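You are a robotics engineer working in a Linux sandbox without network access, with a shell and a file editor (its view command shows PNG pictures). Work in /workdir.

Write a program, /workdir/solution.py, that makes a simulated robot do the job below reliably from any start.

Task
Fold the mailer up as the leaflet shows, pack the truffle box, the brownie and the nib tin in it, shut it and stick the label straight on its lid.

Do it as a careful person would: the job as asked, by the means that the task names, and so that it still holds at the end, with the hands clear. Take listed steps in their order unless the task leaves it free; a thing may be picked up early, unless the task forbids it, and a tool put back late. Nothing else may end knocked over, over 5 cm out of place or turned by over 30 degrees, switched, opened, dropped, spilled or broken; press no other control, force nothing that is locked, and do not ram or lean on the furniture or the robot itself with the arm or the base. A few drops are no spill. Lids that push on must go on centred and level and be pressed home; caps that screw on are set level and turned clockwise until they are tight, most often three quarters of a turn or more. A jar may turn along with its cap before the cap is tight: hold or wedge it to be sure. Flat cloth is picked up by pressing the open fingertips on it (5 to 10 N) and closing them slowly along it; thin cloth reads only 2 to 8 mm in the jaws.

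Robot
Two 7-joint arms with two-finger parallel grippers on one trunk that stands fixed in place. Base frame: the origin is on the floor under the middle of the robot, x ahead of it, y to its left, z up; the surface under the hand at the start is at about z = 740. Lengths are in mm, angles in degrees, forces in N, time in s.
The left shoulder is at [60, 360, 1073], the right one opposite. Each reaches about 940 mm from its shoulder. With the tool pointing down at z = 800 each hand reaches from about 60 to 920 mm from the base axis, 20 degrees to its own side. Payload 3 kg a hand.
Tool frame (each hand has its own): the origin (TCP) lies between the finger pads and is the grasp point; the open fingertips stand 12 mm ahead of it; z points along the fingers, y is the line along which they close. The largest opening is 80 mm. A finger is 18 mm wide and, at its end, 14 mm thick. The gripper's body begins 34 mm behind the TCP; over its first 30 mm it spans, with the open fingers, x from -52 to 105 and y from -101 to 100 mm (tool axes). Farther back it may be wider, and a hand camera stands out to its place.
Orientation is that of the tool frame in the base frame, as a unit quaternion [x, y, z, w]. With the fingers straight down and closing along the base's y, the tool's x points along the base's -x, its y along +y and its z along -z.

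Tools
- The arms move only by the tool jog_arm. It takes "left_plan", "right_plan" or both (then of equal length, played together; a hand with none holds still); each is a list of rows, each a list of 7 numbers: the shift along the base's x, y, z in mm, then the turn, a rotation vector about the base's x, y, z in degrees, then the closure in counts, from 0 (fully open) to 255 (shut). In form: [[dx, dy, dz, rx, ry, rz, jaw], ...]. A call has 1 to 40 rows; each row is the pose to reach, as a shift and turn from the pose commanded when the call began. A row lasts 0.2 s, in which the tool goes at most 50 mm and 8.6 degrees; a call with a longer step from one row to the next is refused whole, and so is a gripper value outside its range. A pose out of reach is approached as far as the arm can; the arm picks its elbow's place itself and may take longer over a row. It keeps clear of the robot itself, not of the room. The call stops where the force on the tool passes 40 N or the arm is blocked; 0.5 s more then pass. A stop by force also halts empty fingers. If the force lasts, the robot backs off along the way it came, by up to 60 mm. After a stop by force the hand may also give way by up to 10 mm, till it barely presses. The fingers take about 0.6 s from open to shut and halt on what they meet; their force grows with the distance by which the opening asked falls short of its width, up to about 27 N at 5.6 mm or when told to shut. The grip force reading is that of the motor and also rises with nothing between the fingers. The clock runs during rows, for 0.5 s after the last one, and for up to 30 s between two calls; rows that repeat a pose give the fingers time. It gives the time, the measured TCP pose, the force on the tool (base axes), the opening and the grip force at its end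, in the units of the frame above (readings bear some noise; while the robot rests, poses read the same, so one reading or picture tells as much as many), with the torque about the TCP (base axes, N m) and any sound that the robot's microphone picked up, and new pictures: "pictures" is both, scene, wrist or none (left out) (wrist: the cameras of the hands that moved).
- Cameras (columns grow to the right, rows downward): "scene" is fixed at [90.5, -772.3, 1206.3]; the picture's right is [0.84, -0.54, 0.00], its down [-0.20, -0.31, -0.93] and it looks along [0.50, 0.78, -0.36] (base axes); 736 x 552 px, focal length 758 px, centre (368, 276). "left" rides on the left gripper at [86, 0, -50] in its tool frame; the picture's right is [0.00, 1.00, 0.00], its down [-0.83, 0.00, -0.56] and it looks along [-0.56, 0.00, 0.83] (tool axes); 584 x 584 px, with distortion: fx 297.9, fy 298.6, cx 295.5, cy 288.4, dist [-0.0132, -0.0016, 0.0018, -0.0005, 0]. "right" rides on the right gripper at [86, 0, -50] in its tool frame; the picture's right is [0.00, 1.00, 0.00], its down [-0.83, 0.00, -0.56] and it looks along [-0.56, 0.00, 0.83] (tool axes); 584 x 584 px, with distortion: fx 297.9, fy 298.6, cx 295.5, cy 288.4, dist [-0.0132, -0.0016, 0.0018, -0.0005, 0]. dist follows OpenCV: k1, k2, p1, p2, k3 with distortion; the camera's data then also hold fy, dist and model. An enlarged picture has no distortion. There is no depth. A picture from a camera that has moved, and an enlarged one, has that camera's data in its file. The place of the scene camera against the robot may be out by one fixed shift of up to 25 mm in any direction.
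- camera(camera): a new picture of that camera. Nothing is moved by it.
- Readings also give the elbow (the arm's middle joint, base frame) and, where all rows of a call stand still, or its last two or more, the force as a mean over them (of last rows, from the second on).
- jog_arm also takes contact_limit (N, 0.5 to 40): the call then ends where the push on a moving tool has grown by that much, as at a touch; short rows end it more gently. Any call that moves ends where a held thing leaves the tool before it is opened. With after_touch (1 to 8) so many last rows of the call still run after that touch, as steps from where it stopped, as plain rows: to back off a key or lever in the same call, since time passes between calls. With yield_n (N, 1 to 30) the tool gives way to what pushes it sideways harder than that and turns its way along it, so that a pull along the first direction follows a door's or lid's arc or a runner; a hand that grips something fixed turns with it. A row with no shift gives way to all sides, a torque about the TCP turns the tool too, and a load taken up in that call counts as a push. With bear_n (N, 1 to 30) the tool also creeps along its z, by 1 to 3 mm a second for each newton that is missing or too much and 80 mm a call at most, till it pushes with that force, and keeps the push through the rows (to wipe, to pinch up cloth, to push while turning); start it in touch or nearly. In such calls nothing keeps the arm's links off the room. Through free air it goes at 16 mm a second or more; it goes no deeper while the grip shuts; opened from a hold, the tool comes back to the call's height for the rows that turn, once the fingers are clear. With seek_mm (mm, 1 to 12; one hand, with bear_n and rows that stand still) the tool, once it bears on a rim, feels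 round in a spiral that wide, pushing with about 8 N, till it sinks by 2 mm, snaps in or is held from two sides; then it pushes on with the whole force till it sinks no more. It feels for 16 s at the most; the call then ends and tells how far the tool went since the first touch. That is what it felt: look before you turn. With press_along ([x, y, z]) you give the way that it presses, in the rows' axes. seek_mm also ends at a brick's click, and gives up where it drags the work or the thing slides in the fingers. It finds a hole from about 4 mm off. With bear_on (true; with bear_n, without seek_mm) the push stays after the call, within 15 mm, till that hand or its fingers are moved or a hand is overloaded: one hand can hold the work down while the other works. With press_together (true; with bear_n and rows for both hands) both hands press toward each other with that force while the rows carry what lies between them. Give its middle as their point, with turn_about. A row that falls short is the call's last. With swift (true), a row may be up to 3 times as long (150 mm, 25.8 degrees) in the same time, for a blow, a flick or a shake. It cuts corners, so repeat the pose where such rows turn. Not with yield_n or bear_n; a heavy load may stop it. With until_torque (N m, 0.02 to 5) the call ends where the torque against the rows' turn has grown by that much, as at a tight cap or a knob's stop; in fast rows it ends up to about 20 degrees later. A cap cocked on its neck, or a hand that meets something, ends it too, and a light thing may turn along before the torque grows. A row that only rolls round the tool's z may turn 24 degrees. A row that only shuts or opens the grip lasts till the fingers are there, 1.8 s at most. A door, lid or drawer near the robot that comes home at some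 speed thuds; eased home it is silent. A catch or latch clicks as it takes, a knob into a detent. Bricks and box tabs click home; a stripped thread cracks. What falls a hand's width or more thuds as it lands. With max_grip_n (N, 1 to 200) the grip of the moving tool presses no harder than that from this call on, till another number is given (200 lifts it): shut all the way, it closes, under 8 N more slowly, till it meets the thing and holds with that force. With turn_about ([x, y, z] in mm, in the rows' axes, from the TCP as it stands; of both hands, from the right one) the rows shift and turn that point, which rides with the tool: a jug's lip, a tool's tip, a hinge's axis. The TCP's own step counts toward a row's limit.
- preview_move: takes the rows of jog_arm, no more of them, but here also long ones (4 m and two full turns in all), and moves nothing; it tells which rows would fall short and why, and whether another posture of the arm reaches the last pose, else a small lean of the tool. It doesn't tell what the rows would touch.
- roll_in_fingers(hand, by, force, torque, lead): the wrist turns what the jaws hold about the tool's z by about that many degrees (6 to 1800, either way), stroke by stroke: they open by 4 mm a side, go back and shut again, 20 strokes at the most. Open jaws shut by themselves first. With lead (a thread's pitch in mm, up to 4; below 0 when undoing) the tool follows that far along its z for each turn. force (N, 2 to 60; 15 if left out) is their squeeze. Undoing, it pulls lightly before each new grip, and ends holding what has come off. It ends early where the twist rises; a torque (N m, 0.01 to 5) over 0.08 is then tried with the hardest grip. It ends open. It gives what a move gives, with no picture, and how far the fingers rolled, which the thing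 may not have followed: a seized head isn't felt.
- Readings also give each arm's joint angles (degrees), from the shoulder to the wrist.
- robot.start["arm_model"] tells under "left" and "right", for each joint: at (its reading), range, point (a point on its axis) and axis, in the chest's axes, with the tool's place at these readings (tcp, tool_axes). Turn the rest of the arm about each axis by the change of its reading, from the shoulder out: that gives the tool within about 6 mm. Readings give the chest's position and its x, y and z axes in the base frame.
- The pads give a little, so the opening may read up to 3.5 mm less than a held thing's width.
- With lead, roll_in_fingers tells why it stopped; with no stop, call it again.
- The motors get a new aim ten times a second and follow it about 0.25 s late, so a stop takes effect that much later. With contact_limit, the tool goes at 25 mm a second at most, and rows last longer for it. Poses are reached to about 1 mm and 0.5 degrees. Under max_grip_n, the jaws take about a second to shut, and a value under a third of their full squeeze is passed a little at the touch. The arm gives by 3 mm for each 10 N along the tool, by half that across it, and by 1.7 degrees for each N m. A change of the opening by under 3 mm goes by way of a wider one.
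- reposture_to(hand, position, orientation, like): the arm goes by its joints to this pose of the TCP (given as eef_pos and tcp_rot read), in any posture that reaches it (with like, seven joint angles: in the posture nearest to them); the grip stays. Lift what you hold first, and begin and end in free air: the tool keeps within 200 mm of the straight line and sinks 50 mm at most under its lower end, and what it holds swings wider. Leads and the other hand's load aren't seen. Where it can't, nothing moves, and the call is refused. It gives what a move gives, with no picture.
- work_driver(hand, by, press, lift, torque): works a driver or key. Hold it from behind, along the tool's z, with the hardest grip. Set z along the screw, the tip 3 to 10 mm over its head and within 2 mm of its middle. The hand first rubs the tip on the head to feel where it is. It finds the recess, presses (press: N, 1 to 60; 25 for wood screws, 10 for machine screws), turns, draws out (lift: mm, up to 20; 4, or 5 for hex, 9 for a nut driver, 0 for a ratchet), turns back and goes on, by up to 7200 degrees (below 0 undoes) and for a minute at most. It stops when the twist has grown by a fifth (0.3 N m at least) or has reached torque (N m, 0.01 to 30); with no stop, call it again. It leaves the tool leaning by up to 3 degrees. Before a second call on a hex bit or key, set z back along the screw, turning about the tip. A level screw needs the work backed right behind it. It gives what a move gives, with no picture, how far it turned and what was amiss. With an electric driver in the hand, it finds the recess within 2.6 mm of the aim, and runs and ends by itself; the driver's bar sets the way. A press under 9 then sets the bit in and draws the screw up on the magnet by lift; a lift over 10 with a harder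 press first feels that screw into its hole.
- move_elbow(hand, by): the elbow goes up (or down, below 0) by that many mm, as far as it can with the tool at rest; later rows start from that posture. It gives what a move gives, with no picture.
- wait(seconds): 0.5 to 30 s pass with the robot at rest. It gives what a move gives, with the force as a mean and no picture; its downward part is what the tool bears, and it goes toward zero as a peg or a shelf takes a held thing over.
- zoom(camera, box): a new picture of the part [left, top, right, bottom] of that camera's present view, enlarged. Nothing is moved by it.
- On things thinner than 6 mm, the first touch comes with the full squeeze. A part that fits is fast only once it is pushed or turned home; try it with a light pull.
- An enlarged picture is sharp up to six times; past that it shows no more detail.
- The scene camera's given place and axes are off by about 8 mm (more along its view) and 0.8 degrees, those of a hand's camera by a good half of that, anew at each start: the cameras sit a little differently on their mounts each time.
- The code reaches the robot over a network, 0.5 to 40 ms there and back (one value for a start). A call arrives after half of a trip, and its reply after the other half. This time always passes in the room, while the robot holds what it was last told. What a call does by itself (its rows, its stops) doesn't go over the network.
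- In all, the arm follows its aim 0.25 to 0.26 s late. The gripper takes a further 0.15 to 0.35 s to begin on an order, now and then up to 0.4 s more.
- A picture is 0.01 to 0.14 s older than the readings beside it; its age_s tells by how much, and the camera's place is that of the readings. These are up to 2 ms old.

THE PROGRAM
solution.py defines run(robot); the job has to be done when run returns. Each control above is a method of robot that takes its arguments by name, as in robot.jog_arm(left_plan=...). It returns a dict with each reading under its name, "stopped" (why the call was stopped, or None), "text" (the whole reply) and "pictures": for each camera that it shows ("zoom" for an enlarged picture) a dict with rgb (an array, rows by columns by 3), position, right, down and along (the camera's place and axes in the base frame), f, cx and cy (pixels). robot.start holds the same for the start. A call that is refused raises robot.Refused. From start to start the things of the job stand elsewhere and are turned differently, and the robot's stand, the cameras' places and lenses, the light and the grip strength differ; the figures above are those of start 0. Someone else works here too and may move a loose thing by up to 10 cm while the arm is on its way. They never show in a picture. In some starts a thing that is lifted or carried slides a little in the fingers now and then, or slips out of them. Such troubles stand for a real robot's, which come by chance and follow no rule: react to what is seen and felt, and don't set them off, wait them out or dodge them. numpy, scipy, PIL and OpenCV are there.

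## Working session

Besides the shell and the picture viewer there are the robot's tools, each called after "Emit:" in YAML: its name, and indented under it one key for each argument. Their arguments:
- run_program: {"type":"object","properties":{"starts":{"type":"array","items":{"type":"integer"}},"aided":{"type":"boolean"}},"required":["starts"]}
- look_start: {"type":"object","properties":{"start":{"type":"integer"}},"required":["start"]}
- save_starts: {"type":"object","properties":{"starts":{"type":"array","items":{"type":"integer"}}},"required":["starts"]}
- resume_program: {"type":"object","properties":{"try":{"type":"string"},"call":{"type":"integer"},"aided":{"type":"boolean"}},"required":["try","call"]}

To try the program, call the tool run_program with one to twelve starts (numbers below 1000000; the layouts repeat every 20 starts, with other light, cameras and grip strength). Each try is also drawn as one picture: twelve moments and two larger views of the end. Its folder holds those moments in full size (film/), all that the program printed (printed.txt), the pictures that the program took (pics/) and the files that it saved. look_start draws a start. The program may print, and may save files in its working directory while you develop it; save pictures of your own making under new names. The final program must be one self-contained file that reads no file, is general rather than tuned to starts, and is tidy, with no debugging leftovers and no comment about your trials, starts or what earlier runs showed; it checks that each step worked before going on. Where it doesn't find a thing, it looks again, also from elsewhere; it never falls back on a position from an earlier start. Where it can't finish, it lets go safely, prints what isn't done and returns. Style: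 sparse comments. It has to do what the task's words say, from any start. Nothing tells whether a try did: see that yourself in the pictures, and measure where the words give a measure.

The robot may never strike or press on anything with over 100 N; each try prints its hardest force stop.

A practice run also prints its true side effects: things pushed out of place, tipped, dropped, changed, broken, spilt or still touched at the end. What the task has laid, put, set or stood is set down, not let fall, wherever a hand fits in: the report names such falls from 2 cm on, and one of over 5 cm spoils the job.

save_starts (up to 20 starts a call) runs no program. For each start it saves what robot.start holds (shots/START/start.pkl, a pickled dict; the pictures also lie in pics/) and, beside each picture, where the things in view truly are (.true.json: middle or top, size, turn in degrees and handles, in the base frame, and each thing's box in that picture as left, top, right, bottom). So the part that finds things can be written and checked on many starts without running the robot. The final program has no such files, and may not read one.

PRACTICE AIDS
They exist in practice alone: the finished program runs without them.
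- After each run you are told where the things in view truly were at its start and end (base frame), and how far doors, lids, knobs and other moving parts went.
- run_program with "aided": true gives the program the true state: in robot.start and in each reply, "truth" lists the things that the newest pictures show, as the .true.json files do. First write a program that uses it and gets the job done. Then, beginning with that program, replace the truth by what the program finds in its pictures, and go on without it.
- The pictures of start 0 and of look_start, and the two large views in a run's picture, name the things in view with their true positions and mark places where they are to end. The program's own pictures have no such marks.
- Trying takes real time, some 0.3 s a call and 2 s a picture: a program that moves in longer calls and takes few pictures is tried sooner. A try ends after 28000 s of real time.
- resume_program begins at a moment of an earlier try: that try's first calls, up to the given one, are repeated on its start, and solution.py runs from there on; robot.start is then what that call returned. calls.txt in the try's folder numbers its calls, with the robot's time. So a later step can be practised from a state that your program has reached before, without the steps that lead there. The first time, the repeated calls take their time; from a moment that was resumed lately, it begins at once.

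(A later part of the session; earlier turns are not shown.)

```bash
    box, M, hand = b.box, b.box.frame, 'right'
    if b.holding('left'):
        b.let_go('left', 120)
    b.both({'left': [(M(-20, 200, 130), M.R @ sideways('left', 0, True), 76)],
            hand: [(M(170, -200, 170), M.R @ sideways(hand, 42), 0)]}, step=30, rest=1)
    M = b.look(*SIDE)
    b.hold_down('left', M(0, 200, 0), M.R @ sideways('left', 0, True), 76)
    R, Q = M.R @ sideways(hand, 42), M.R @ rz(-10) @ ry(28) @ DOWN
    corner = min(tip_corners(R), key=lambda c: c @ M.R @ vec(1, 0, 1))

    def under(a):
        u, z = (165 * cos(a) + 1.5 / sin(a), 165 * sin(a) - 24) if a < 90 else (
            141 * cos(a) + 1.5 * sin(a), 141 * sin(a) - 1.5 * cos(a))
        return M(56.5 + u, -83, 1.5 + z) - corner, R

    def on(a, radius, k=1.):
        S = join(split(R, hand) * (1 - k) + split(Q, hand) * k)
        return Crease(M(56.5, min(-80 + 80 * k, -52), 1.5), M.R[:, 0]).push(a, radius, S), S

    b.go(hand, (under(22)[0] + M.R @ vec(8, -70, 30), R), (under(22)[0] + M.R @ vec(8, -50, 20),), under(22), step=25)
    box.expect('back', 86, 16)
    b.go(hand, *[under(a) for a in range(28, 127, 7)])
    b.go(hand, *[on(127 + 7 * k, 140 - 15 * k, k) for k in np.linspace(0, 1, 15)[1:]])
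    b.go(hand, *[on(a, radius) for a, radius in ((135, 105), (136, 85), (137, 68), (138, 58), (139, 48))])
    b.go(hand, *[on(a, 48) for a in np.linspace(143, 159, 5)], rest=1)
    b.call('wait', seconds=6)
    b.go(hand, on(140, 49), on(125, 54), (M(62, -52, 110), Q), (M(95, -60, 175), M.R @ rz(-10) @ ry(10) @ DOWN),
         (M(95, -200, 200),), (M(40, -260, 200), M.R @ DOWN), step=25)
    b.let_go('left', 130)
    box.expect('front', box['front'], 6)
    for side in SIDE:
        box.expect(f'{side} back ear', -10, 9)
    b.go(hand, side_view(hand, M, 240, 170), rest=1)
    b.look(*SIDE)
    if box['back'] < 72:
        raise Failed('the back wall does not stay up')


def wall_grip(hand, M, up=0.):
    return M(-56.5, 66 * SIDE[hand], 47 + up), M.R @ sideways(hand, 18, True)


def take_hold(b, hand, goal):
    """One hand pinches the front wall, sets the mailer at the goal and presses it on the table."""
    box, M, s, other = b.box, b.box.frame, SIDE[hand], OTHER[hand]
    R = wall_grip(hand, M)[1]
    turned = abs(split(b.aim[hand][1], hand)[3] - split(R, hand)[3]) > 30
    b.both({hand: [(M(-60, 230 * s, 160), R, 50)] * turned + [(M(-60, 84 * s, 130), R, 50)],
            other: [(M(-40, -240 * s, 160),), (*side_view(other, M), 36)]}, rest=1)
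    M = b.look(*SIDE)
    p, R = wall_grip(hand, M)
    sag = M.R[:, 0] * np.clip(-36 * cos(box['front']), -16, 0)
    b.go(hand, (M(-56.5, 75 * s, 90) + sag, R), (p + sag / 2,), (p, None, 0), rest=3)
    if b.width(hand) < 1:
        raise Failed('the front wall was missed')
    box.expect('front', 90, 1.5)
    b.go(other, side_view(other, M), rest=1)
    M = b.look(other)
    carry(b, hand, M, goal, side_view(other, goal))
    b.press(hand, 13)
    return b.look(other)


def carry(b, hand, M, goal, escort):
    n = int(max(np.linalg.norm(goal.origin - M.origin) / 15, abs(goal.yaw - M.yaw) / 3)) + 1
    path = b.rows(hand, [wall_grip(hand, M, 3)])
    path += [(*wall_grip(hand, Frame(*(M.origin + (goal.origin - M.origin) * k)[:2], M.yaw + wrap(goal.yaw - M.yaw) * k), 3), 0)
             for k in np.linspace(0, 1, n + 1)[1:]]
    b.box.state[:3] = *goal.origin[:2], goal.yaw
    b.play({hand: path + [(*wall_grip(hand, goal), 0)] * 2, OTHER[hand]: b.rows(OTHER[hand], [escort], 17)})


def release(b, hand):
    b.go(hand, (b.pose(hand)[0], None, 44), rest=2)
    b.shift(hand, 85 * UP)


def squeeze_flap(b, hand, spot, R, behind, dwell):
    """Sweeps a flap round its crease and flattens it on its panel; spot(d, r) is d ahead of the panel, r out."""
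    def at(ahead, out, width=36):
        return tip_at(spot(ahead - width / 2 - 7, out), R), R, width

    for _ in range(3):
        b.go(hand, at(-behind, 90), at(-behind, 33))
        b.go(hand, at(0, 33), at(14, 27), at(24, 13), at(26, 0), at(21, -14), step=8, rest=1)
        b.go(hand, (*at(11, -14, 5)[:2], 0, 3), rest=dwell)
        doubled = 4.2 < b.width(hand) < 12
        b.go(hand, (*at(25, -14), 4), rest=1)
        b.go(hand, at(25, 55), at(10, 90), step=15)
        if doubled:
            return
    raise Failed('a flap does not fold')


def fold_ears(b, hand, M):
    s, R = SIDE[hand], M.R @ sideways(hand, 65)
    for wall, end in (('front', -1), ('back', 1)):
        ear = f'{hand} {wall} ear'
        if ear in b.done:
            continue
        if b.aim[hand][0][2] > TABLE + 70:
            b.go(hand, (tip_at(M(end * 100, 190 * s, 90), R), R, 36))
        squeeze_flap(b, hand, lambda d, r: M(end * (59.5 - d), (94.7 + r) * s, 30), R, 28 + 4 * end, 2)
        b.box.expect(ear, 91, 3)
        b.done.add(ear)
    b.box.expect('back', b.box['back'], 5)
    b.shift(hand, M.R @ vec(0, 15 * s, 50))


def raise_flap(b, hand):
    """The holding hand rocks the mailer so that a finger gets under the side flap."""
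    box, M, s, other = b.box, b.box.frame, SIDE[hand], OTHER[hand]
    far = 99.5 if f'{other} wall' in b.done else 226

    def at(v, z):
        R = M.R @ sideways(hand, 45)
        return tip_at(M(-36, v * s, z), R), R, 0

    def rocked(height):
        (p, R), pivot = wall_grip(other, M), M(0, -far * s, 0)
        Q = M.R @ rx(s * np.degrees(height / (226 + far))) @ M.R.T
        return pivot + Q @ (p - pivot) + 2 * UP, Q @ R

    b.go(hand, at(225, 90), at(247, 70), rest=1)
    M = b.look(hand, slack=3)
    b.go(hand, at(247, 14))
    b.go(other, rocked(56), step=8, turn=2.5, rest=1)
    b.go(hand, at(211, 14), step=15)
    box.expect(f'{hand} outer', 30, 14)
    b.play({other: b.rows(other, [rocked(0)], 6, 2), hand: b.rows(hand, [at(205, 20)], 2)})
    b.press(other, 13)
    arc = [at(98 + 108 * cos(a) + 6 * sin(a), 108 * sin(a)) for a in range(22, 83, 10)]
    b.go(hand, *arc)
    b.go(hand, *arc[-2:1:-1], at(215, 75), at(225, 130), rest=1)
    for hinge in ('top', 'inner'):
        box.expect(f'{hand} {hinge}', 1.5, 2)
    b.look(hand, slack=3)
    if box[f'{hand} outer'] < 22:
        raise Failed('the side flap does not come up')


def roll_wall(b, hand, M):
    """With the jaws across the wall, one finger stands the flap up and rolls it over the ears."""
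    s, R = SIDE[hand], M.R @ DOWN

    def at(v, z):
        return M(-6, (v + 38) * s, z + TIP), R, 48

    b.go(hand, at(220, 130), at(212, 62))
    b.go(hand, at(195, 64), at(165, 86), at(135, 98), at(100, 102), step=12)
    b.go(hand, *[at(98.5 - 48 * sin(a), 66 + 40 * cos(a)) for a in range(15, 91, 15)], step=12)
    b.go(hand, at(43, 50), at(43, 23), step=8)


def seat_tabs(b, hand, M):
    """The jaws bring the tabs over their slots and the palm presses them home."""
    s, clicks = SIDE[hand], b.clicks

    def at(width, z=23):
        return M(-6, (np.clip(97 + width / 4, 99.7, 104) - max(width + 1, 9.6) / 2) * s, z + TIP), M.R @ DOWN, width

    b.go(hand, at(34), at(34), at(22), at(22), at(12), at(0), rest=5)
    for _ in range(3):
        b.bear(hand, 12, 5, max_grip_n=5)
        for grip in (4, 3, 2):
            b.bear(hand, 24, 6, max_grip_n=grip)
            if b.clicks >= clicks + 2:
                break
        b.sync(hand)
        b.go(hand, (None, None, 15), rest=2, max_grip_n=200)
        b.sync(hand)
        b.bear(hand, 24, 6)
        seated = b.clicks >= clicks + 2
        if seated:
            break
        b.go(hand, at(15, 22), at(15, 22), at(0, 22), rest=5)
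    b.go(hand, at(19, 40), at(19, 120), (M(-30, 220 * s, 150),), step=25)
    if not seated:
        raise Failed('the tabs do not click into their slots')


def fold_side(b, hand, wall=True):
    box, s, other = b.box, SIDE[hand], OTHER[hand]
    tools, apart = [((-56.5, -66 * s, 47), sideways(other, 18, True))], []
    if f'{hand} back ear' not in b.done:
        tools += [((u, 196 * s, 35), sideways(hand, 65)) for u in (-108, 0, 116)]
        apart.append((-110, 382 * s, SHOULDER[hand], 225))
    if wall:
        tools += [((-36, 255 * s, 23), sideways(hand, 45)), ((-6, 250 * s, 74), DOWN)]
        apart.append((-6, 258 * s, SHOULDER[hand], 365))
    fold_ears(b, hand, take_hold(b, other, b.best_place(tools, apart, (480, -30 * s, 0))))
    if wall:
        if box[f'{hand} outer'] < 22:
            raise_flap(b, hand)
        roll_wall(b, hand, box.frame)
        seat_tabs(b, hand, box.frame)
        for hinge in ('outer', 'top', 'inner'):
            box.expect(f'{hand} {hinge}', 90, .5)
        box.expect('back', 90, 2)
        box.expect('lid', box['lid'], 5)
        b.done.add(f'{hand} wall')
    if f'{other} wall' in b.done:
        goal = packing_place(b)
        carry(b, other, box.frame, goal, (goal(-30, 250 * s, 160),))
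    release(b, other)
E
cat > f_pack.py <<'E'


# ---------------------------------------------------------------- packing, shutting, labelling

# width, how high the fingertips stay over the thing's foot, its place across the box, grip force, opening asked
PACKING = {'brownie': (34, 8, 1, 6, 28.5), 'truffle box': (40, 22, 46, 7, 0), 'nib tin': (45, 10, -45, 8, 0)}


def packing_place(b):
    tools = [(p, sideways(h, lean)) for h, s in SIDE.items() for p, lean in
             (((-5, 107 * s, 73), 84), ((-5, 150 * s, 80), 84), ((116, 178 * s, 92), 78), ((58, 128 * s, 92), 78))]
    apart = [(u, v, thing.state[:2], 150) for thing in b.goods for u, v in ((56, 138), (-56, 98))]
    return b.best_place(tools, apart, (470, 10, 0), goods=False)


def spot_thing(b, thing, hand='left'):
    """Hovers over a thing until it is seen there, and follows it if it has been moved."""
    round_ = thing.name == 'nib tin'
    for _ in range(4):
        F = Frame(*thing.state[:2], 0 if round_ else wrap(thing['yaw'] + 20, 180) - 20)
        b.go(hand, (F(-10, 0, 140), F.R @ DOWN, 80), rest=1)
        view = b.view(hand)
        thing.slack[:] = 10, 10, 0 if round_ else 10, 0, 0
        if thing.fit([view], (20, 14, 8, 5, 3, 3))[0] > .4 and np.linalg.norm(thing.state[:2] - F.origin[:2]) < 20:
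            return Frame(*thing.state[:2], 0 if round_ else F.yaw + wrap(thing['yaw'] - F.yaw, 180))
        b.shift(hand, 130 * UP, rest=1)
        b.find(thing, [view, b.view(hand)], share=.3)
        on_board = np.all(np.abs(b.board.frame.local(thing.frame.origin))[:2] < (130, 70))
        thing.expect('z', 12 * on_board, 0)
    raise Failed(f'the {thing.name} is not seen clearly')


def pack(b, thing):
    hand, M = 'left', b.box.frame
    width, grip, v, force, asked = PACKING[thing.name]

    def lane(p):
        u, across, _ = M.local(p)
        return [(M(-45, 265, 130), M.R @ DOWN), (M(u, max(across, 265), 135),)]

    b.both({hand: lane(thing.frame.origin), 'right': [(*side_view('right', M, 275, 170), 80)]})
    F = spot_thing(b, thing)
    p = F(-5, 0, thing['z'] + grip + TIP)
    b.go(hand, (p + 45 * UP, F.R @ DOWN, width + 24), (p, None, None, 12), rest=1)
    b.go(hand, (None, None, width + 4), rest=1)
    b.go(hand, (None, None, asked), rest=7, max_grip_n=force)
    if abs(b.width(hand) - width + 3) > 7:
        raise Failed(f'the {thing.name} was missed')
    held = vec(-5, 0, grip + TIP)
    b.go(hand, (p + 15 * UP, None, None, 8), (F(-5, 0, 135),), (lane(p)[1][0], M.R @ DOWN), lane(p)[0],
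         (M(-30, v, 125),), step=30, rest=1)
    M = b.look('right')
    p, R = b.pose(hand)
    thing.state[:] = *(p - M.R @ held)[:2], M.yaw, p[2] - held[2] - TABLE, 0
    thing.slack[:] = 5, 5, 2 * (thing.name != 'nib tin'), 4, 6
    if b.width(hand) < width - 10 or b.readings['left_grip_force'] < 1.5:
        raise Failed(f'the {thing.name} slipped out')
    if thing.fit([b.view(hand), b.view('right')], (20, 12, 8, 5, 3))[0] > .35:
        held = (p - thing.frame(0, 0, thing['z'])) @ M.R
    u, z = np.clip(4 + held[0], -14, -1), max(4 + held[2], 19.5 + TIP, (22.5 + TIP) * (thing.name != 'brownie'))
    b.go(hand, (M(u, v, 105), M.R @ DOWN), (M(u, v, z + 8), None, None, 15), (M(u, v, z), None, None, 3), rest=1)
    b.go(hand, (None, None, width + 7), rest=3, max_grip_n=200)
    b.go(hand, (M(u, v, 95),), (M(-30, v, 135),), step=25, rest=1)
    thing.state[:] = *M(u - held[0], v, 0)[:2], M.yaw, 3, 0
    b.go(hand, (M(-45, 200, 135),))


def hold_rim(b, hand, M):
    s, R = SIDE[hand], M.R @ sideways(hand, 84)
    corner = R @ vec(-8.8, 0, TIP)
    b.go(hand, (M(-5, 175 * s, 100) - corner, R, 56), (M(-5, 135 * s, 73) - corner,),
         (M(-5, 95.5 * s, 69) - corner, None, None, 12))
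    b.press(hand, 20)


def leave_rim(b, hand, M):
    p = b.pose(hand)[0]
    b.go(hand, (p + M.R @ vec(0, 2 * SIDE[hand], 16), None, None, 8), (p + M.R @ vec(0, 90 * SIDE[hand], 30),), step=25)


def fold_wing(b, hand, M):
    wing = f'{hand} wing'
    if wing not in b.done:
        squeeze_flap(b, hand, lambda d, r: M(56.5 - d, (87 + r * (.88 if r > 0 else 1)) * SIDE[hand], 89),
                     M.R @ sideways(hand, 78), 30, 5)
        b.box.expect(wing, 94, 3)
        b.done.add(wing)


def lid_way(lean):
    return vec(-sin(lean), 0, cos(lean))


def tuck_crease(lean):
    return vec(56.5, 0, 62.5) + 109.5 * lid_way(lean)


def fold_tuck(b, M):
    box, hand = b.box, 'right'

    def at(lean, fold, v=70, width=0):
        Q = ry(-lean - fold)
        return M(*(tuck_crease(lean) + Q @ vec(0, -v, 41 + (v - 70) * .2))), M.R @ Q @ sideways(hand, 77), width

    box.expect('lid', box['lid'], 5)
    b.go(hand, (M(20, -210, 170),), at(box['back'] + box['lid'] - 90, box['tuck'], 160, 50), rest=1)
    b.look(hand, slack=1.5)
    lean, fold = box['back'] + box['lid'] - 90, box['tuck']
    b.go(hand, at(lean, fold, 70, 50), step=20)
    b.go(hand, at(lean, fold), rest=3)
    if b.width(hand) < 1:
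        raise Failed('the tuck flap was missed')
    box.expect('tuck', 59, 12)
    b.go(hand, *[at(lean - a / 10, a) for a in between(fold + 5, 114, 4.7)], rest=1)
    b.call('wait', seconds=5)
    b.go(hand, *[at(lean - (a - 60) / 6, a) for a in between(114, 62, 7)])
    b.go(hand, at(lean, 62, 70, 22), rest=2)
    b.go(hand, at(lean, 62, 160, 22), (M(40, -220, 170), M.R @ sideways(hand, 70)), step=25, rest=1)
    b.look(hand, slack=1.5)
    if box['tuck'] < 45:
        raise Failed('the tuck flap does not stay bent')


def close_lid(b, M):
    """One finger rides behind the lid and one on the tuck flap, which they steer in behind the front wall."""
    hand, R = 'right', M.R @ sideways('right', 0, True)

    def behind(lean, back, width=56):
        p = tuck_crease(lean) - back * lid_way(lean) + 1.5 * lid_way(lean - 90)
        return M(*(p + vec(-width / 2, -20, TIP))), R, width

    def roof(lean, fold):
        span = vec(-56, 0, 0) - 1.5 * (lid_way(lean + fold - 90) - lid_way(lean - 90))
        return behind(lean, np.linalg.solve(np.c_[lid_way(lean), lid_way(lean + fold)][::2], span[::2])[0])

    b.go(hand, (M(20, -250, 200), M.R @ sideways(hand, 30), 80), (M(30, -230, 260), R), (behind(-12, 8, 80)[0] + 75 * UP,))
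    b.box.expect('lid', 50, 25)
    b.go(hand, *[behind(a, np.interp(a, [10, 50], [8, 14]), 80) for a in range(-12, 51, 4)], step=20)
    b.go(hand, *[behind(50, 14, width) for width in (74, 68, 62, 56, 56)])
    marks = np.array([(50, 56), (51, 75), (52, 90), (54, 105), (55, 114), (60, 114), (67, 109)])
    for first, last in zip(marks, marks[1:]):
        b.go(hand, *[roof(*mark) for mark in np.linspace(first, last, int((np.abs(last - first) / (2, 4)).max()) + 2)[1:]])
    b.go(hand, *[behind(*mark) for mark in ((69, 50), (71, 42), (74, 34), (78, 28), (82, 25))])
    b.go(hand, *[behind(a, 24) for a in (84, 86, 88)])
    b.press(hand, 10)
    pressed = M.local(b.pose(hand)[0])[2]
    b.call('wait', seconds=3)
    b.go(hand, (b.aim[hand][0] + 20 * UP, None, None, 8), (M(-10, -40, 190),))
    return pressed


def shut(b):
    box, M = b.box, b.box.frame
    b.both({h: [(M(-40, 240 * s, 160),), (*side_view(h, M), 56)] for h, s in SIDE.items()}, rest=1)
    M = b.look(*SIDE)
    if 'left wing' not in b.done:
        hold_rim(b, 'right', M)
        fold_wing(b, 'left', M)
    hold_rim(b, 'left', M)
    if 'right' in b.pressing:
        leave_rim(b, 'right', M)
    if box['tuck'] < 45:
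        fold_tuck(b, M)
    if 'right wing' not in b.done:
        b.go('right', (M(70, -190, 105),))
        fold_wing(b, 'right', box.frame)
    close_lid(b, box.frame)
    leave_rim(b, 'left', M)
    b.go('left', side_view('left', M), rest=1)
    box.expect('lid', 90, 20)
    box.expect('tuck', 89, 3)
    b.look(*SIDE)
    if box['lid'] + box['back'] < 175:
        raise Failed('the lid does not stay shut')


def peel_label(b):
    label, hand = b.label, 'right'
    for _ in range(4):
        L = label.frame
        b.go(hand, (vec(*b.aim[hand][0][:2], TABLE + 200),), (L(0, 0, 190), L.R @ DOWN, 80), rest=1)
        view = b.view(hand)
        if label.fit([view], (20, 14, 8, 5, 3, 3))[0] > .6 and np.linalg.norm(label.frame.origin - L.origin) < 20:
            break
        b.shift(hand, 110 * UP, rest=1)
        views = [view, b.view(hand)]
        b.find(label, views, b.leaflet)
        place_feeder(b, views)
    else:
        raise Failed('the label is not seen clearly')
    L = label.frame
    b.go(hand, (L(-60, -120, 150), L.R @ rx(30) @ DOWN), (L(-42, -70, 98), L.R @ LABEL_TOOL, 26), (L(-37, -48, 87),))
    b.go(hand, (L(*LABEL_GRIP),), step=5, rest=1)
    b.go(hand, (None, None, 0), rest=4)
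    b.go(hand, (L(-40, -24, 93),), (L(-110, -21, 103),), step=6)
    b.go(hand, (L(-130, -20, 160),))


LABEL_TOOL = rz(-12) @ rx(54) @ DOWN
LABEL_GRIP = (-33, -27, 80)


def stick_label(b):
    """The right hand lays the label's far corner on the lid, where a left finger pins it before the jaws open."""
    M = b.box.frame
    tool = rz(-30) @ sideways('left', 24, True)
    b.go('left', (M(24, 150, 160), M.R @ tool, 0))
    peel_label(b)
    M = b.look('left')
    corners = tip_corners(M.R @ tool)
    corner = corners[corners[:, 2] < corners[:, 2].min() + .5].mean(0)

    def finger(z, v=-4):
        return M(24, v, 63 + z) - corner, M.R @ tool, 0

    def carrier(z):
        return M(*(vec(40, 8, 63.5 + z) + rz(-12) @ rx(-36) @ rz(12) @ vec(-73, -55, 0))), M.R @ LABEL_TOOL

    b.both({'right': [carrier(70), carrier(14)], 'left': [finger(40, 60)]}, rest=1)
    b.both({'right': [carrier(0)], 'left': [finger(14)]}, step=5, rest=1)
    b.go('left', finger(3), step=3, rest=1)
    b.both({'right': [(None, None, 16), (None, None, 28), (carrier(-2)[0], None, 38)],
            'left': [finger(0), finger(-2)]}, step=1.5, rest=2)
    b.bear('left', 8, 5)
    b.shift('right', M.R @ vec(0, -35, 3), step=4)
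    b.go('right', (b.aim['right'][0] + M.R @ vec(-20, -90, 80),), side_view('right', M, 260, 170))
    b.let_go('left', 60)
    b.done.add('label')


def smooth_label(b):
    label, M = b.label, b.box.frame
    b.both({'left': [(M(20, 0, 170), M.R @ DOWN, 22)], 'right': [side_view('right', M, 275, 170)]}, rest=1)
    M = b.look(*SIDE)
    label.colour, label.state[:], label.slack[:] = pale, (*M(0, -20, 0)[:2], M.yaw, 62, 0), (8, 8, 5, 1.5, 2)
    views = [b.view(h) for h in SIDE]
    label.scan(label.scorer(views), x=steps(12, 4), y=steps(12, 4), yaw=steps(10, 5))
    if label.fit(views)[0] < .35:
        raise Failed('the label is not seen on the lid')
    L = label.frame
    for u in (29, 10, -10, -29):
        b.go('left', (L(u, 0, 72 + TIP), L.R @ DOWN), (L(u, 0, 65.5 + u / 30 + TIP), None, None, 6))
        b.bear('left', 5, 6)
        b.go('left', (b.pose('left')[0] + 10 * UP,))
    b.go('left', (M(0, 60, 200),), (M(-20, 230, 220),))
    if abs(wrap(L.yaw - M.yaw, 180)) > 6:
        print('The label sits askew.')
E
cat > g_main.py <<'E'


# ---------------------------------------------------------------- the job

def clear_hands(b):
    """Opens the jaws a little, backs out along the fingers and rises."""
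    for hand in SIDE:
        p, R = b.aim[hand] = b.pose(hand)
        if p[2] > TABLE + 240:
            continue
        try:
            b.go(hand, (None, None, min(b.width(hand) + 14, 80)), rest=2, max_grip_n=200)
            b.go(hand, (p + 8 * UP - 15 * R[:, 2], None, None, 6), (p + 20 * UP - 90 * R[:, 2],), step=20)
            b.go(hand, (vec(*b.aim[hand][0][:2], TABLE + 250),))
        except (Failed, b.robot.Refused) as trouble:
            print(f'The {hand} hand could not back out: {trouble}')


def stages(b):
    return [('find the things', lambda: survey(b)),
            ('square up the mailer', lambda: square_up(b)),
            ('fold the front wall', lambda: fold_front(b)),
            ('raise the lid', lambda: raise_lid(b)),
            ('fold the back wall', lambda: fold_back(b)),
            ('fold the right ears', lambda: fold_side(b, 'right', wall=False)),
            ('fold the left side', lambda: fold_side(b, 'left')),
            ('fold the right side', lambda: fold_side(b, 'right')),
            *((f'pack the {thing.name}', lambda thing=thing: pack(b, thing)) for thing in b.goods),
            ('shut the mailer', lambda: shut(b)),
            ('stick the label on', lambda: 'label' in b.done or stick_label(b)),
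            ('press the label down', lambda: smooth_label(b))]


def run(robot):
    b = Job(robot)
    work(b, stages(b))


def work(b, todo):
    while todo:
        what, stage = todo[0]
        for _ in range(3):
            try:
                stage()
                break
            except (Failed, b.robot.Refused) as trouble:
                print(f'Trouble while trying to {what}: {trouble}')
                clear_hands(b)
        else:
            print('Not done: ' + ', '.join(what for what, _ in todo) + '.')
            return
        todo.pop(0)
    print('Done.')
E
cat > z_debug.py <<'E'


import sys, pickle, builtins, time
np.set_printoptions(precision=1, suppress=True, linewidth=220)
_log = open('log.txt', 'w'); _said = {}; _truth = {}; _n = [0]
def print(*a): builtins.print(*a, file=_log, flush=True)
NAMES = {'front': 'front wall', 'back': 'back wall', 'lid': 'lid', 'tuck': 'tuck flap', **{f'{s} {a}': f'{s} {c}' for s in SIDE for a, c in (('front ear', 'front ear'), ('back ear', 'back ear'), ('wing', 'lid wing'), ('outer', 'outer wall'), ('top', 'wall top'), ('inner', 'inner wall'))}}
def _short(k): return ''.join(w[0] for w in k.split()[:-1]) + k.split()[-1][:3].title()
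def _where():
    f = sys._getframe(2)
    while f.f_code.co_name in ('call', '_call', 'play', 'both', 'go', 'bear', 'press', 'shift', 'settle', 'hold_down', 'let_go', 'view', '<listcomp>', '_look', 'look', '_fit', '_view'): f = f.f_back
    return f'{f.f_code.co_name}+{f.f_lineno - f.f_code.co_firstlineno}'
def _take(r):
    for t in r.get('truth') or (): _truth[t['name']] = t
_call0 = Arms.call
def _call(b, name, **k):
    r = _call0(b, name, **k); _n[0] += 1; _take(r)
    if name == 'camera': return r
    t = f"[{_n[0]}] {_where()}" + ('' if name == 'jog_arm' else ' ' + name)
    for h in SIDE:
        f = b.force(h)
        if h + '_plan' in k: t += f" {h[0]}" + (f"F={f.round().astype(int)}" if np.linalg.norm(f) > 2.5 else '') + (f" w={b.width(h):.1f}" if k[h + '_plan'][-1][6] > 160 and b.width(h) > .5 else '')
    for key, n in NAMES.items():
        a = _truth.get('mailer ' + n, {}).get('now')
        if a is not None and abs(a - _said.get(key, 0)) > 2.9: t += f' {_short(key)}={a:.0f}'; _said[key] = a
    for n in ('mailer', 'small beech board', 'label feeder', 'mailer leaflet', 'brownie', 'truffle box', 'nib tin', 'label'):
        m = _truth.get(n)
        if m:
            p = vec(*m['centre'], wrap(m['yaw'] + 90), m['tilt'])
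            if n in _said and np.abs(p - _said[n]).max() > 2.5: t += f" {n.split()[-1][:5]}{p.astype(int)}"; _said[n] = p
            _said.setdefault(n, p)
    t += ''.join(' ~' + l for l in r['text'].split('\n') if 'heard' in l)
    if r.get('stopped'): t += ' !!STOP ' + r['stopped'][:110] + ''.join(f" {b.pose(h)[0].round()} {np.round(b.readings[h + '_joint angles'])}" for h in SIDE if h + '_plan' in k)
    print(re.sub(r'\[ +', '[', re.sub(' +', ' ', t))); return r
Arms.call = _call
_arrive0 = Arms.arrive
def _arrive(b, h, p, R, borne):
    q, Q = b.pose(h)
    if not borne and (np.linalg.norm(q - p) > 9 or np.linalg.norm(rotvec(Q @ R.T)) > 4) and np.linalg.norm(b.force(h)) < 12: print('  !!SHORT', h, p.round(), (q - p).round(), rotvec(Q @ R.T).round(), np.round(b.readings[h + '_joint angles']))
    _arrive0(b, h, p, R, borne)
Arms.arrive = _arrive
_view0 = Arms.view; _views = []
def _view(b, h):
    v = _view0(b, h); _views.append(v); v.n = _n[0]; return v
Arms.view = _view
_fit0 = Thing.fit
def _fit(t, views, *a):
    before = t.state.copy(), t.slack.copy(); r = _fit0(t, views, *a)
    m = _truth.get({'board': 'small beech board', 'leaflet': 'x'}.get(t.name, t.name)); s = f'   fit {t.name} {_where()} {r[0]:.2f}/{r[1]} {t.state[:3].round()}'
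    if m:
        e = t.state[:3] - vec(*m['centre'][:2], m['yaw'] + 90); e[2] = wrap(e[2], 360 if t.name == 'mailer' else 180) * (t.name != 'nib tin'); s += f' err{e}' + ' !!ERR' * int(np.abs(e).max() > 3.2)
        if t.slack[3]: s += f" z{t['z'] + TABLE - m['foot_top_z'][0]:.1f} tilt{t['tilt']:.0f}/{m['tilt']}"
    for key, n in NAMES.items() if t.name == 'mailer' else ():
        a = _truth.get('mailer ' + n, {}).get('now')
        if a is not None and (abs(a - t[key]) > 4 or t.slack[t.index[key]] >= 10): s += f' {_short(key)}={t[key]:.0f}/{a:.0f}'
    print(re.sub(r'\[ +', '[', re.sub(' +', ' ', s)))
    for v in views[-2:] if len(views) < 3 else ():
        im = np.uint8(np.clip(v.rgb[..., ::-1], 0, 255)).copy(); im[v.free == 0] //= 2; k = v.draw(t.solids()); im[cv2.dilate(k, np.ones((3, 3))) > k] = 0, 255, 0
        cv2.imwrite(f'o{v.n:03d}_{v.hand[0]}_{t.name[:3]}.jpg', im)
    pickle.dump(dict(name=t.name, before=before, after=t.state, truth=_truth, views=[{**{k: x for k, x in v.__dict__.items() if k != 'tones'}, 'rgb': cv2.imencode('.png', np.uint8(np.clip(v.rgb, 0, 255)))[1], 'free': cv2.imencode('.png', v.free)[1]} for v in views]), open(f'f{_n[0]:03d}_{t.name[:3]}.pkl', 'wb')) if len(views) < 3 or t.name == 'mailer' else 0
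    return r
Thing.fit = _fit
_best0 = Job.best_place
def _best(b, tools, apart, fav, goods=True):
    F = _best0(b, tools, apart, fav, goods); pose = vec(*F.origin[:2], F.yaw)[None]; g = b.room(goods)
    print('   place', pose[0], 'edge', round(b.edge), 'gaps', [int(g(p, pose)[0]) for p in [b.footprint(), *(HAND_POINTS @ R.T + vec(*p) for p, R in tools)]], [int(np.linalg.norm(F(u, v, 0)[:2] - s) - l) for u, v, s, l in apart][:3]); return F
Job.best_place = _best
def run(robot):
    b = Job(robot); _take(robot.start); todo = []
    def logged(what, stage):
        def go():
            print(f"=== {what} call {_n[0]} t={b.readings['clock']:.0f}")
            pickle.dump({k: v for k, v in b.__dict__.items() if k not in ('robot', 'readings', 'box', 'leaflet', 'board', 'label', 'feeder', 'goods')} | {'things': [(t.state, t.slack) for t in (b.box, b.leaflet, b.board, b.label, b.feeder, *b.goods)], 'clock': b.readings['clock'], 'what': what, 'n': _n[0]}, open(f's{_n[0]:03d}.pkl', 'wb'))
            return stage()
        return what, go
    todo = [logged(*s) for s in stages(b)][:OPT.get('stop', 99)]
    for d in RESUME:
        if abs(d['clock'] - robot.start['clock']) < 40 and np.linalg.norm(d['aim']['left'][0] - robot.start['left_eef_pos']) < 15:
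            for t, (s, k) in zip((b.box, b.leaflet, b.board, b.label, b.feeder, *b.goods), d.pop('things')): t.state, t.slack = s, k
            todo = todo[[w for w, _ in todo].index(d['what']):]; _n[0] = d['n']; b.__dict__.update(d); break
    try: work(b, todo)
    finally:
        M = _truth.get('mailer')
        if M:
            F = Frame(*M['centre'][:2], M['yaw'] + 90)
            print('END', f"t={b.readings['clock']:.0f}", *(f"{n[:3]}{F.local(vec(*_truth[n]['centre'])).round().astype(int)}{wrap(_truth[n]['yaw'] - M['yaw'], 180):.0f}" for n in ('brownie', 'truffle box', 'nib tin', 'label') if n in _truth), *(f"{_short(k)}={_truth['mailer ' + NAMES[k]]['now']:.0f}" for k in ('lid', 'tuck', 'left inner', 'right inner') if 'mailer ' + NAMES[k] in _truth))
E
cat > ../mk <<'E'
#!/bin/bash
# ./mk final | ./mk 'dict(stop=2)' [state.pkl ...]
cd /workdir/src; cat a_base.py b_vision.py c_arms.py d_room.py e_fold.py f_pack.py g_main.py > ../solution.py
[ "$1" = final ] && exit
cat z_debug.py >> ../solution.py; echo "OPT = ${1:-dict()}" >> ../solution.py; shift
python3 - "$@" >> ../solution.py <<'P'
import sys,base64
print('import base64\nRESUME = [pickle.loads(base64.b64decode(s)) for s in', [base64.b64encode(open('/workdir/'+f,'rb').read()) for f in sys.argv[1:]], ']')
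P
E
chmod +x ../mk; cat > ../dev/mock2.py <<'E'
"""dry run of src with perfect sight: python3 mock2.py layout..."""
import sys, os, pickle, glob, json, numpy as np
from mock import Robot
LEAF = {0:(701,-154,4),1:(729,-40,9),2:(753,-129,-10),3:(793,-73,2),4:(821,-46,4),5:(814,91,-19),6:(819,150,-13),7:(899,-41,6),9:(766,-35,-17)}
for k in map(int, sys.argv[1:]):
    src = open('/workdir/solution.py').read(); os.makedirs('/tmp/mock', exist_ok=True); os.chdir('/tmp/mock')
    G = {}; exec(compile(src, 'solution.py', 'exec'), G); r = Robot(k); T = r.T; r.start['truth'] = []; r.r['truth'] = []; r.r['left_grip_force'] = 5
    st = lambda n: (*T[n]['centre'][:2], G['wrap'](T[n]['yaw'] + 90))
    def survey(b):
        b.box.state[:3] = st('mailer'); C = b.box.frame(50, 0, 0); V = G['vec']
        b.station(470, 170, 52); b.station(min(C[0] + 100, 600), 340, 36); b.views_from(lambda h, s: (C + V(0, 190 * s, 200), G['rz'](-10 * s) @ G['sideways'](h, 55)))
        b.edge = round((np.vstack(b.box.solids())[:, 0].min() - 50) / 50) * 50 + 32
        for g in b.goods: g.state[:3] = st(g.name) if g.name in T else st('brownie')
        b.board.state[:3] = *np.mean([g.state[:2] for g in b.goods], 0), b.goods[0]['yaw'] + 90
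        b.label.state[:3] = st('label'); b.feeder.state[:3] = *b.label.frame(43, 0, 0)[:2], b.label['yaw']
        b.leaflet.state[:3] = LEAF.get(k, (b.edge + 480, 0, 0))
    def look(b, *h, **kw): b.box.slack = np.minimum(b.box.slack, 3); return b.box.frame
    G['survey'] = survey; G['Job'].look = look; G['Job'].view = lambda b, h: None; G['Thing'].fit = lambda *a: (1, 100); G['Thing'].scan = lambda *a, **k: 0; G['Thing'].scorer = lambda *a: 0
    G['Job'].width = lambda b, h: max(b.readings[h + '_grip_width'], 38 if b.opening[h] < 29 and sys._getframe(1).f_code.co_name == 'pack' else 5)
    s0 = G['seat_tabs']
    def seat(b, *a):
        b0 = b.bear
        def bear(*x, **y): b.clicks += 1; return b0(*x, **y)
        b.bear = bear; s0(b, *a); b.bear = b0
    G['seat_tabs'] = seat; r.move_elbow = lambda **k: r.out()
    if os.environ.get('FAST'):
        import kin; kin.ik = lambda h, p, R, q, n: (q, 0, 0, 0)
    print('--- layout', k); G['run'](r); print(''.join(l for l in open('log.txt') if 'place' in l or 'Trouble' in l or 'one' in l or ('===' in l and not os.environ.get('FAST'))), r.n, 'calls', round(r.r['clock']), 's')
E
cd /workdir; ./mk; cd dev; time python3 mock2.py 19 2>&1 | cut -c1-190 | tail -50
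```

```text
--- layout 19
24 {'hands': 9}
Traceback (most recent call last):
  File "/workdir/dev/mock2.py", line 28, in <module>
    print('--- layout', k); G['run'](r); print(''.join(l for l in open('log.txt') if 'place' in l or 'Trouble' in l or 'one' in l or ('===' in l and not os.environ.get('FAST'))), r.n, 'calls
                            ~~~~~~~~^^^
  File "solution.py", line 1550, in run
    try: work(b, todo)
         ~~~~^^^^^^^^^
  File "solution.py", line 1460, in work
    stage()
    ~~~~~^^
  File "solution.py", line 1543, in go
    return stage()
  File "solution.py", line 1441, in <lambda>
    ('fold the right ears', lambda: fold_side(b, 'right', wall=False)),
                                    ~~~~~~~~~^^^^^^^^^^^^^^^^^^^^^^^^
  File "solution.py", line 1155, in fold_side
    fold_ears(b, hand, take_hold(b, other, b.best_place(tools, apart, (480, -30 * s, 0))))
                       ~~~~~~~~~^^^^^^^^^^^^^^^^^^^^^^^^^^^^^^^^^^^^^^^^^^^^^^^^^^^^^^^^^
  File "solution.py", line 1012, in take_hold
    b.both({hand: [(M(-60, 230 * s, 160), R, 50)] * turned + [(M(-60, 84 * s, 130), R, 50)],
                  ~~~~~~~~~~~~~~~~~~~~~~~~~~~~~~~~^~~~~~~~
TypeError: can't multiply sequence by non-int of type 'numpy.bool'
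real	0m7.633s
user	0m6.656s
sys	0m0.922s
```

```bash
cd /workdir; ls; wc -l src/*; cat mk; cat src/a_base.py
```

```text
L
__pycache__
dev
mk
pics
runs
shots
solution.py
src
start0
   75 src/a_base.py
  351 src/b_vision.py
  173 src/c_arms.py
  143 src/d_room.py
  427 src/e_fold.py
  247 src/f_pack.py
   53 src/g_main.py
   17 src/t1.py
   15 src/t2.py
   11 src/t3.py
   12 src/t4.py
   86 src/z_debug.py
 1610 total
#!/bin/bash
# ./mk final | ./mk 'dict(stop=2)' [state.pkl ...]
cd /workdir/src; cat a_base.py b_vision.py c_arms.py d_room.py e_fold.py f_pack.py g_main.py > ../solution.py
[ "$1" = final ] && exit
cat z_debug.py >> ../solution.py; echo "OPT = ${1:-dict()}" >> ../solution.py; shift
python3 - "$@" >> ../solution.py <<'P'
import sys,base64
print('import base64\nRESUME = [pickle.loads(base64.b64decode(s)) for s in', [base64.b64encode(open('/workdir/'+f,'rb').read()) for f in sys.argv[1:]], ']')
P
"""Folds the mailer, packs the three goods, shuts it and sticks the label on its lid."""
import copy
import re

import cv2
import numpy as np
from scipy.spatial.transform import Rotation

TABLE = 740.0
TIP = 12.3
UP = np.array([0., 0., 1.])
DOWN = np.diag([-1., 1., -1.])
SIDE = {'left': 1, 'right': -1}
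OTHER = {'left': 'right', 'right': 'left'}


class Failed(Exception):
    """A step did not work."""


def vec(*a):
    return np.array(a, float)


def sin(a):
    return np.sin(np.radians(a))


def cos(a):
    return np.cos(np.radians(a))


def wrap(a, period=360):
    return (a + period / 2) % period - period / 2


def rotmat(v):
    return cv2.Rodrigues(np.radians(vec(*v)))[0]


def rotvec(R):
    return np.degrees(Rotation.from_matrix(R).as_rotvec())


def rx(a):
    return rotmat((a, 0, 0))


def ry(a):
    return rotmat((0, a, 0))


def rz(a):
    return rotmat((0, 0, a))


def rectangle(u0, u1, v0, v1):
    return [(u0, v0), (u1, v0), (u1, v1), (u0, v1)]


def block(x, y, z, n=4):
    return np.stack(np.meshgrid(*(np.linspace(*span, n) for span in (x, y, z))), -1).reshape(-1, 3)


class Frame:
    """Axes on the table; for the mailer u points to the lid and v to its left."""

    def __init__(self, x, y, yaw):
        self.origin, self.yaw, self.R = vec(x, y, TABLE), yaw, rz(yaw)

    def __call__(self, u, v, z):
        return self.origin + self.R @ vec(u, v, z)

    def local(self, p):
        return (p - self.origin) @ self.R
```

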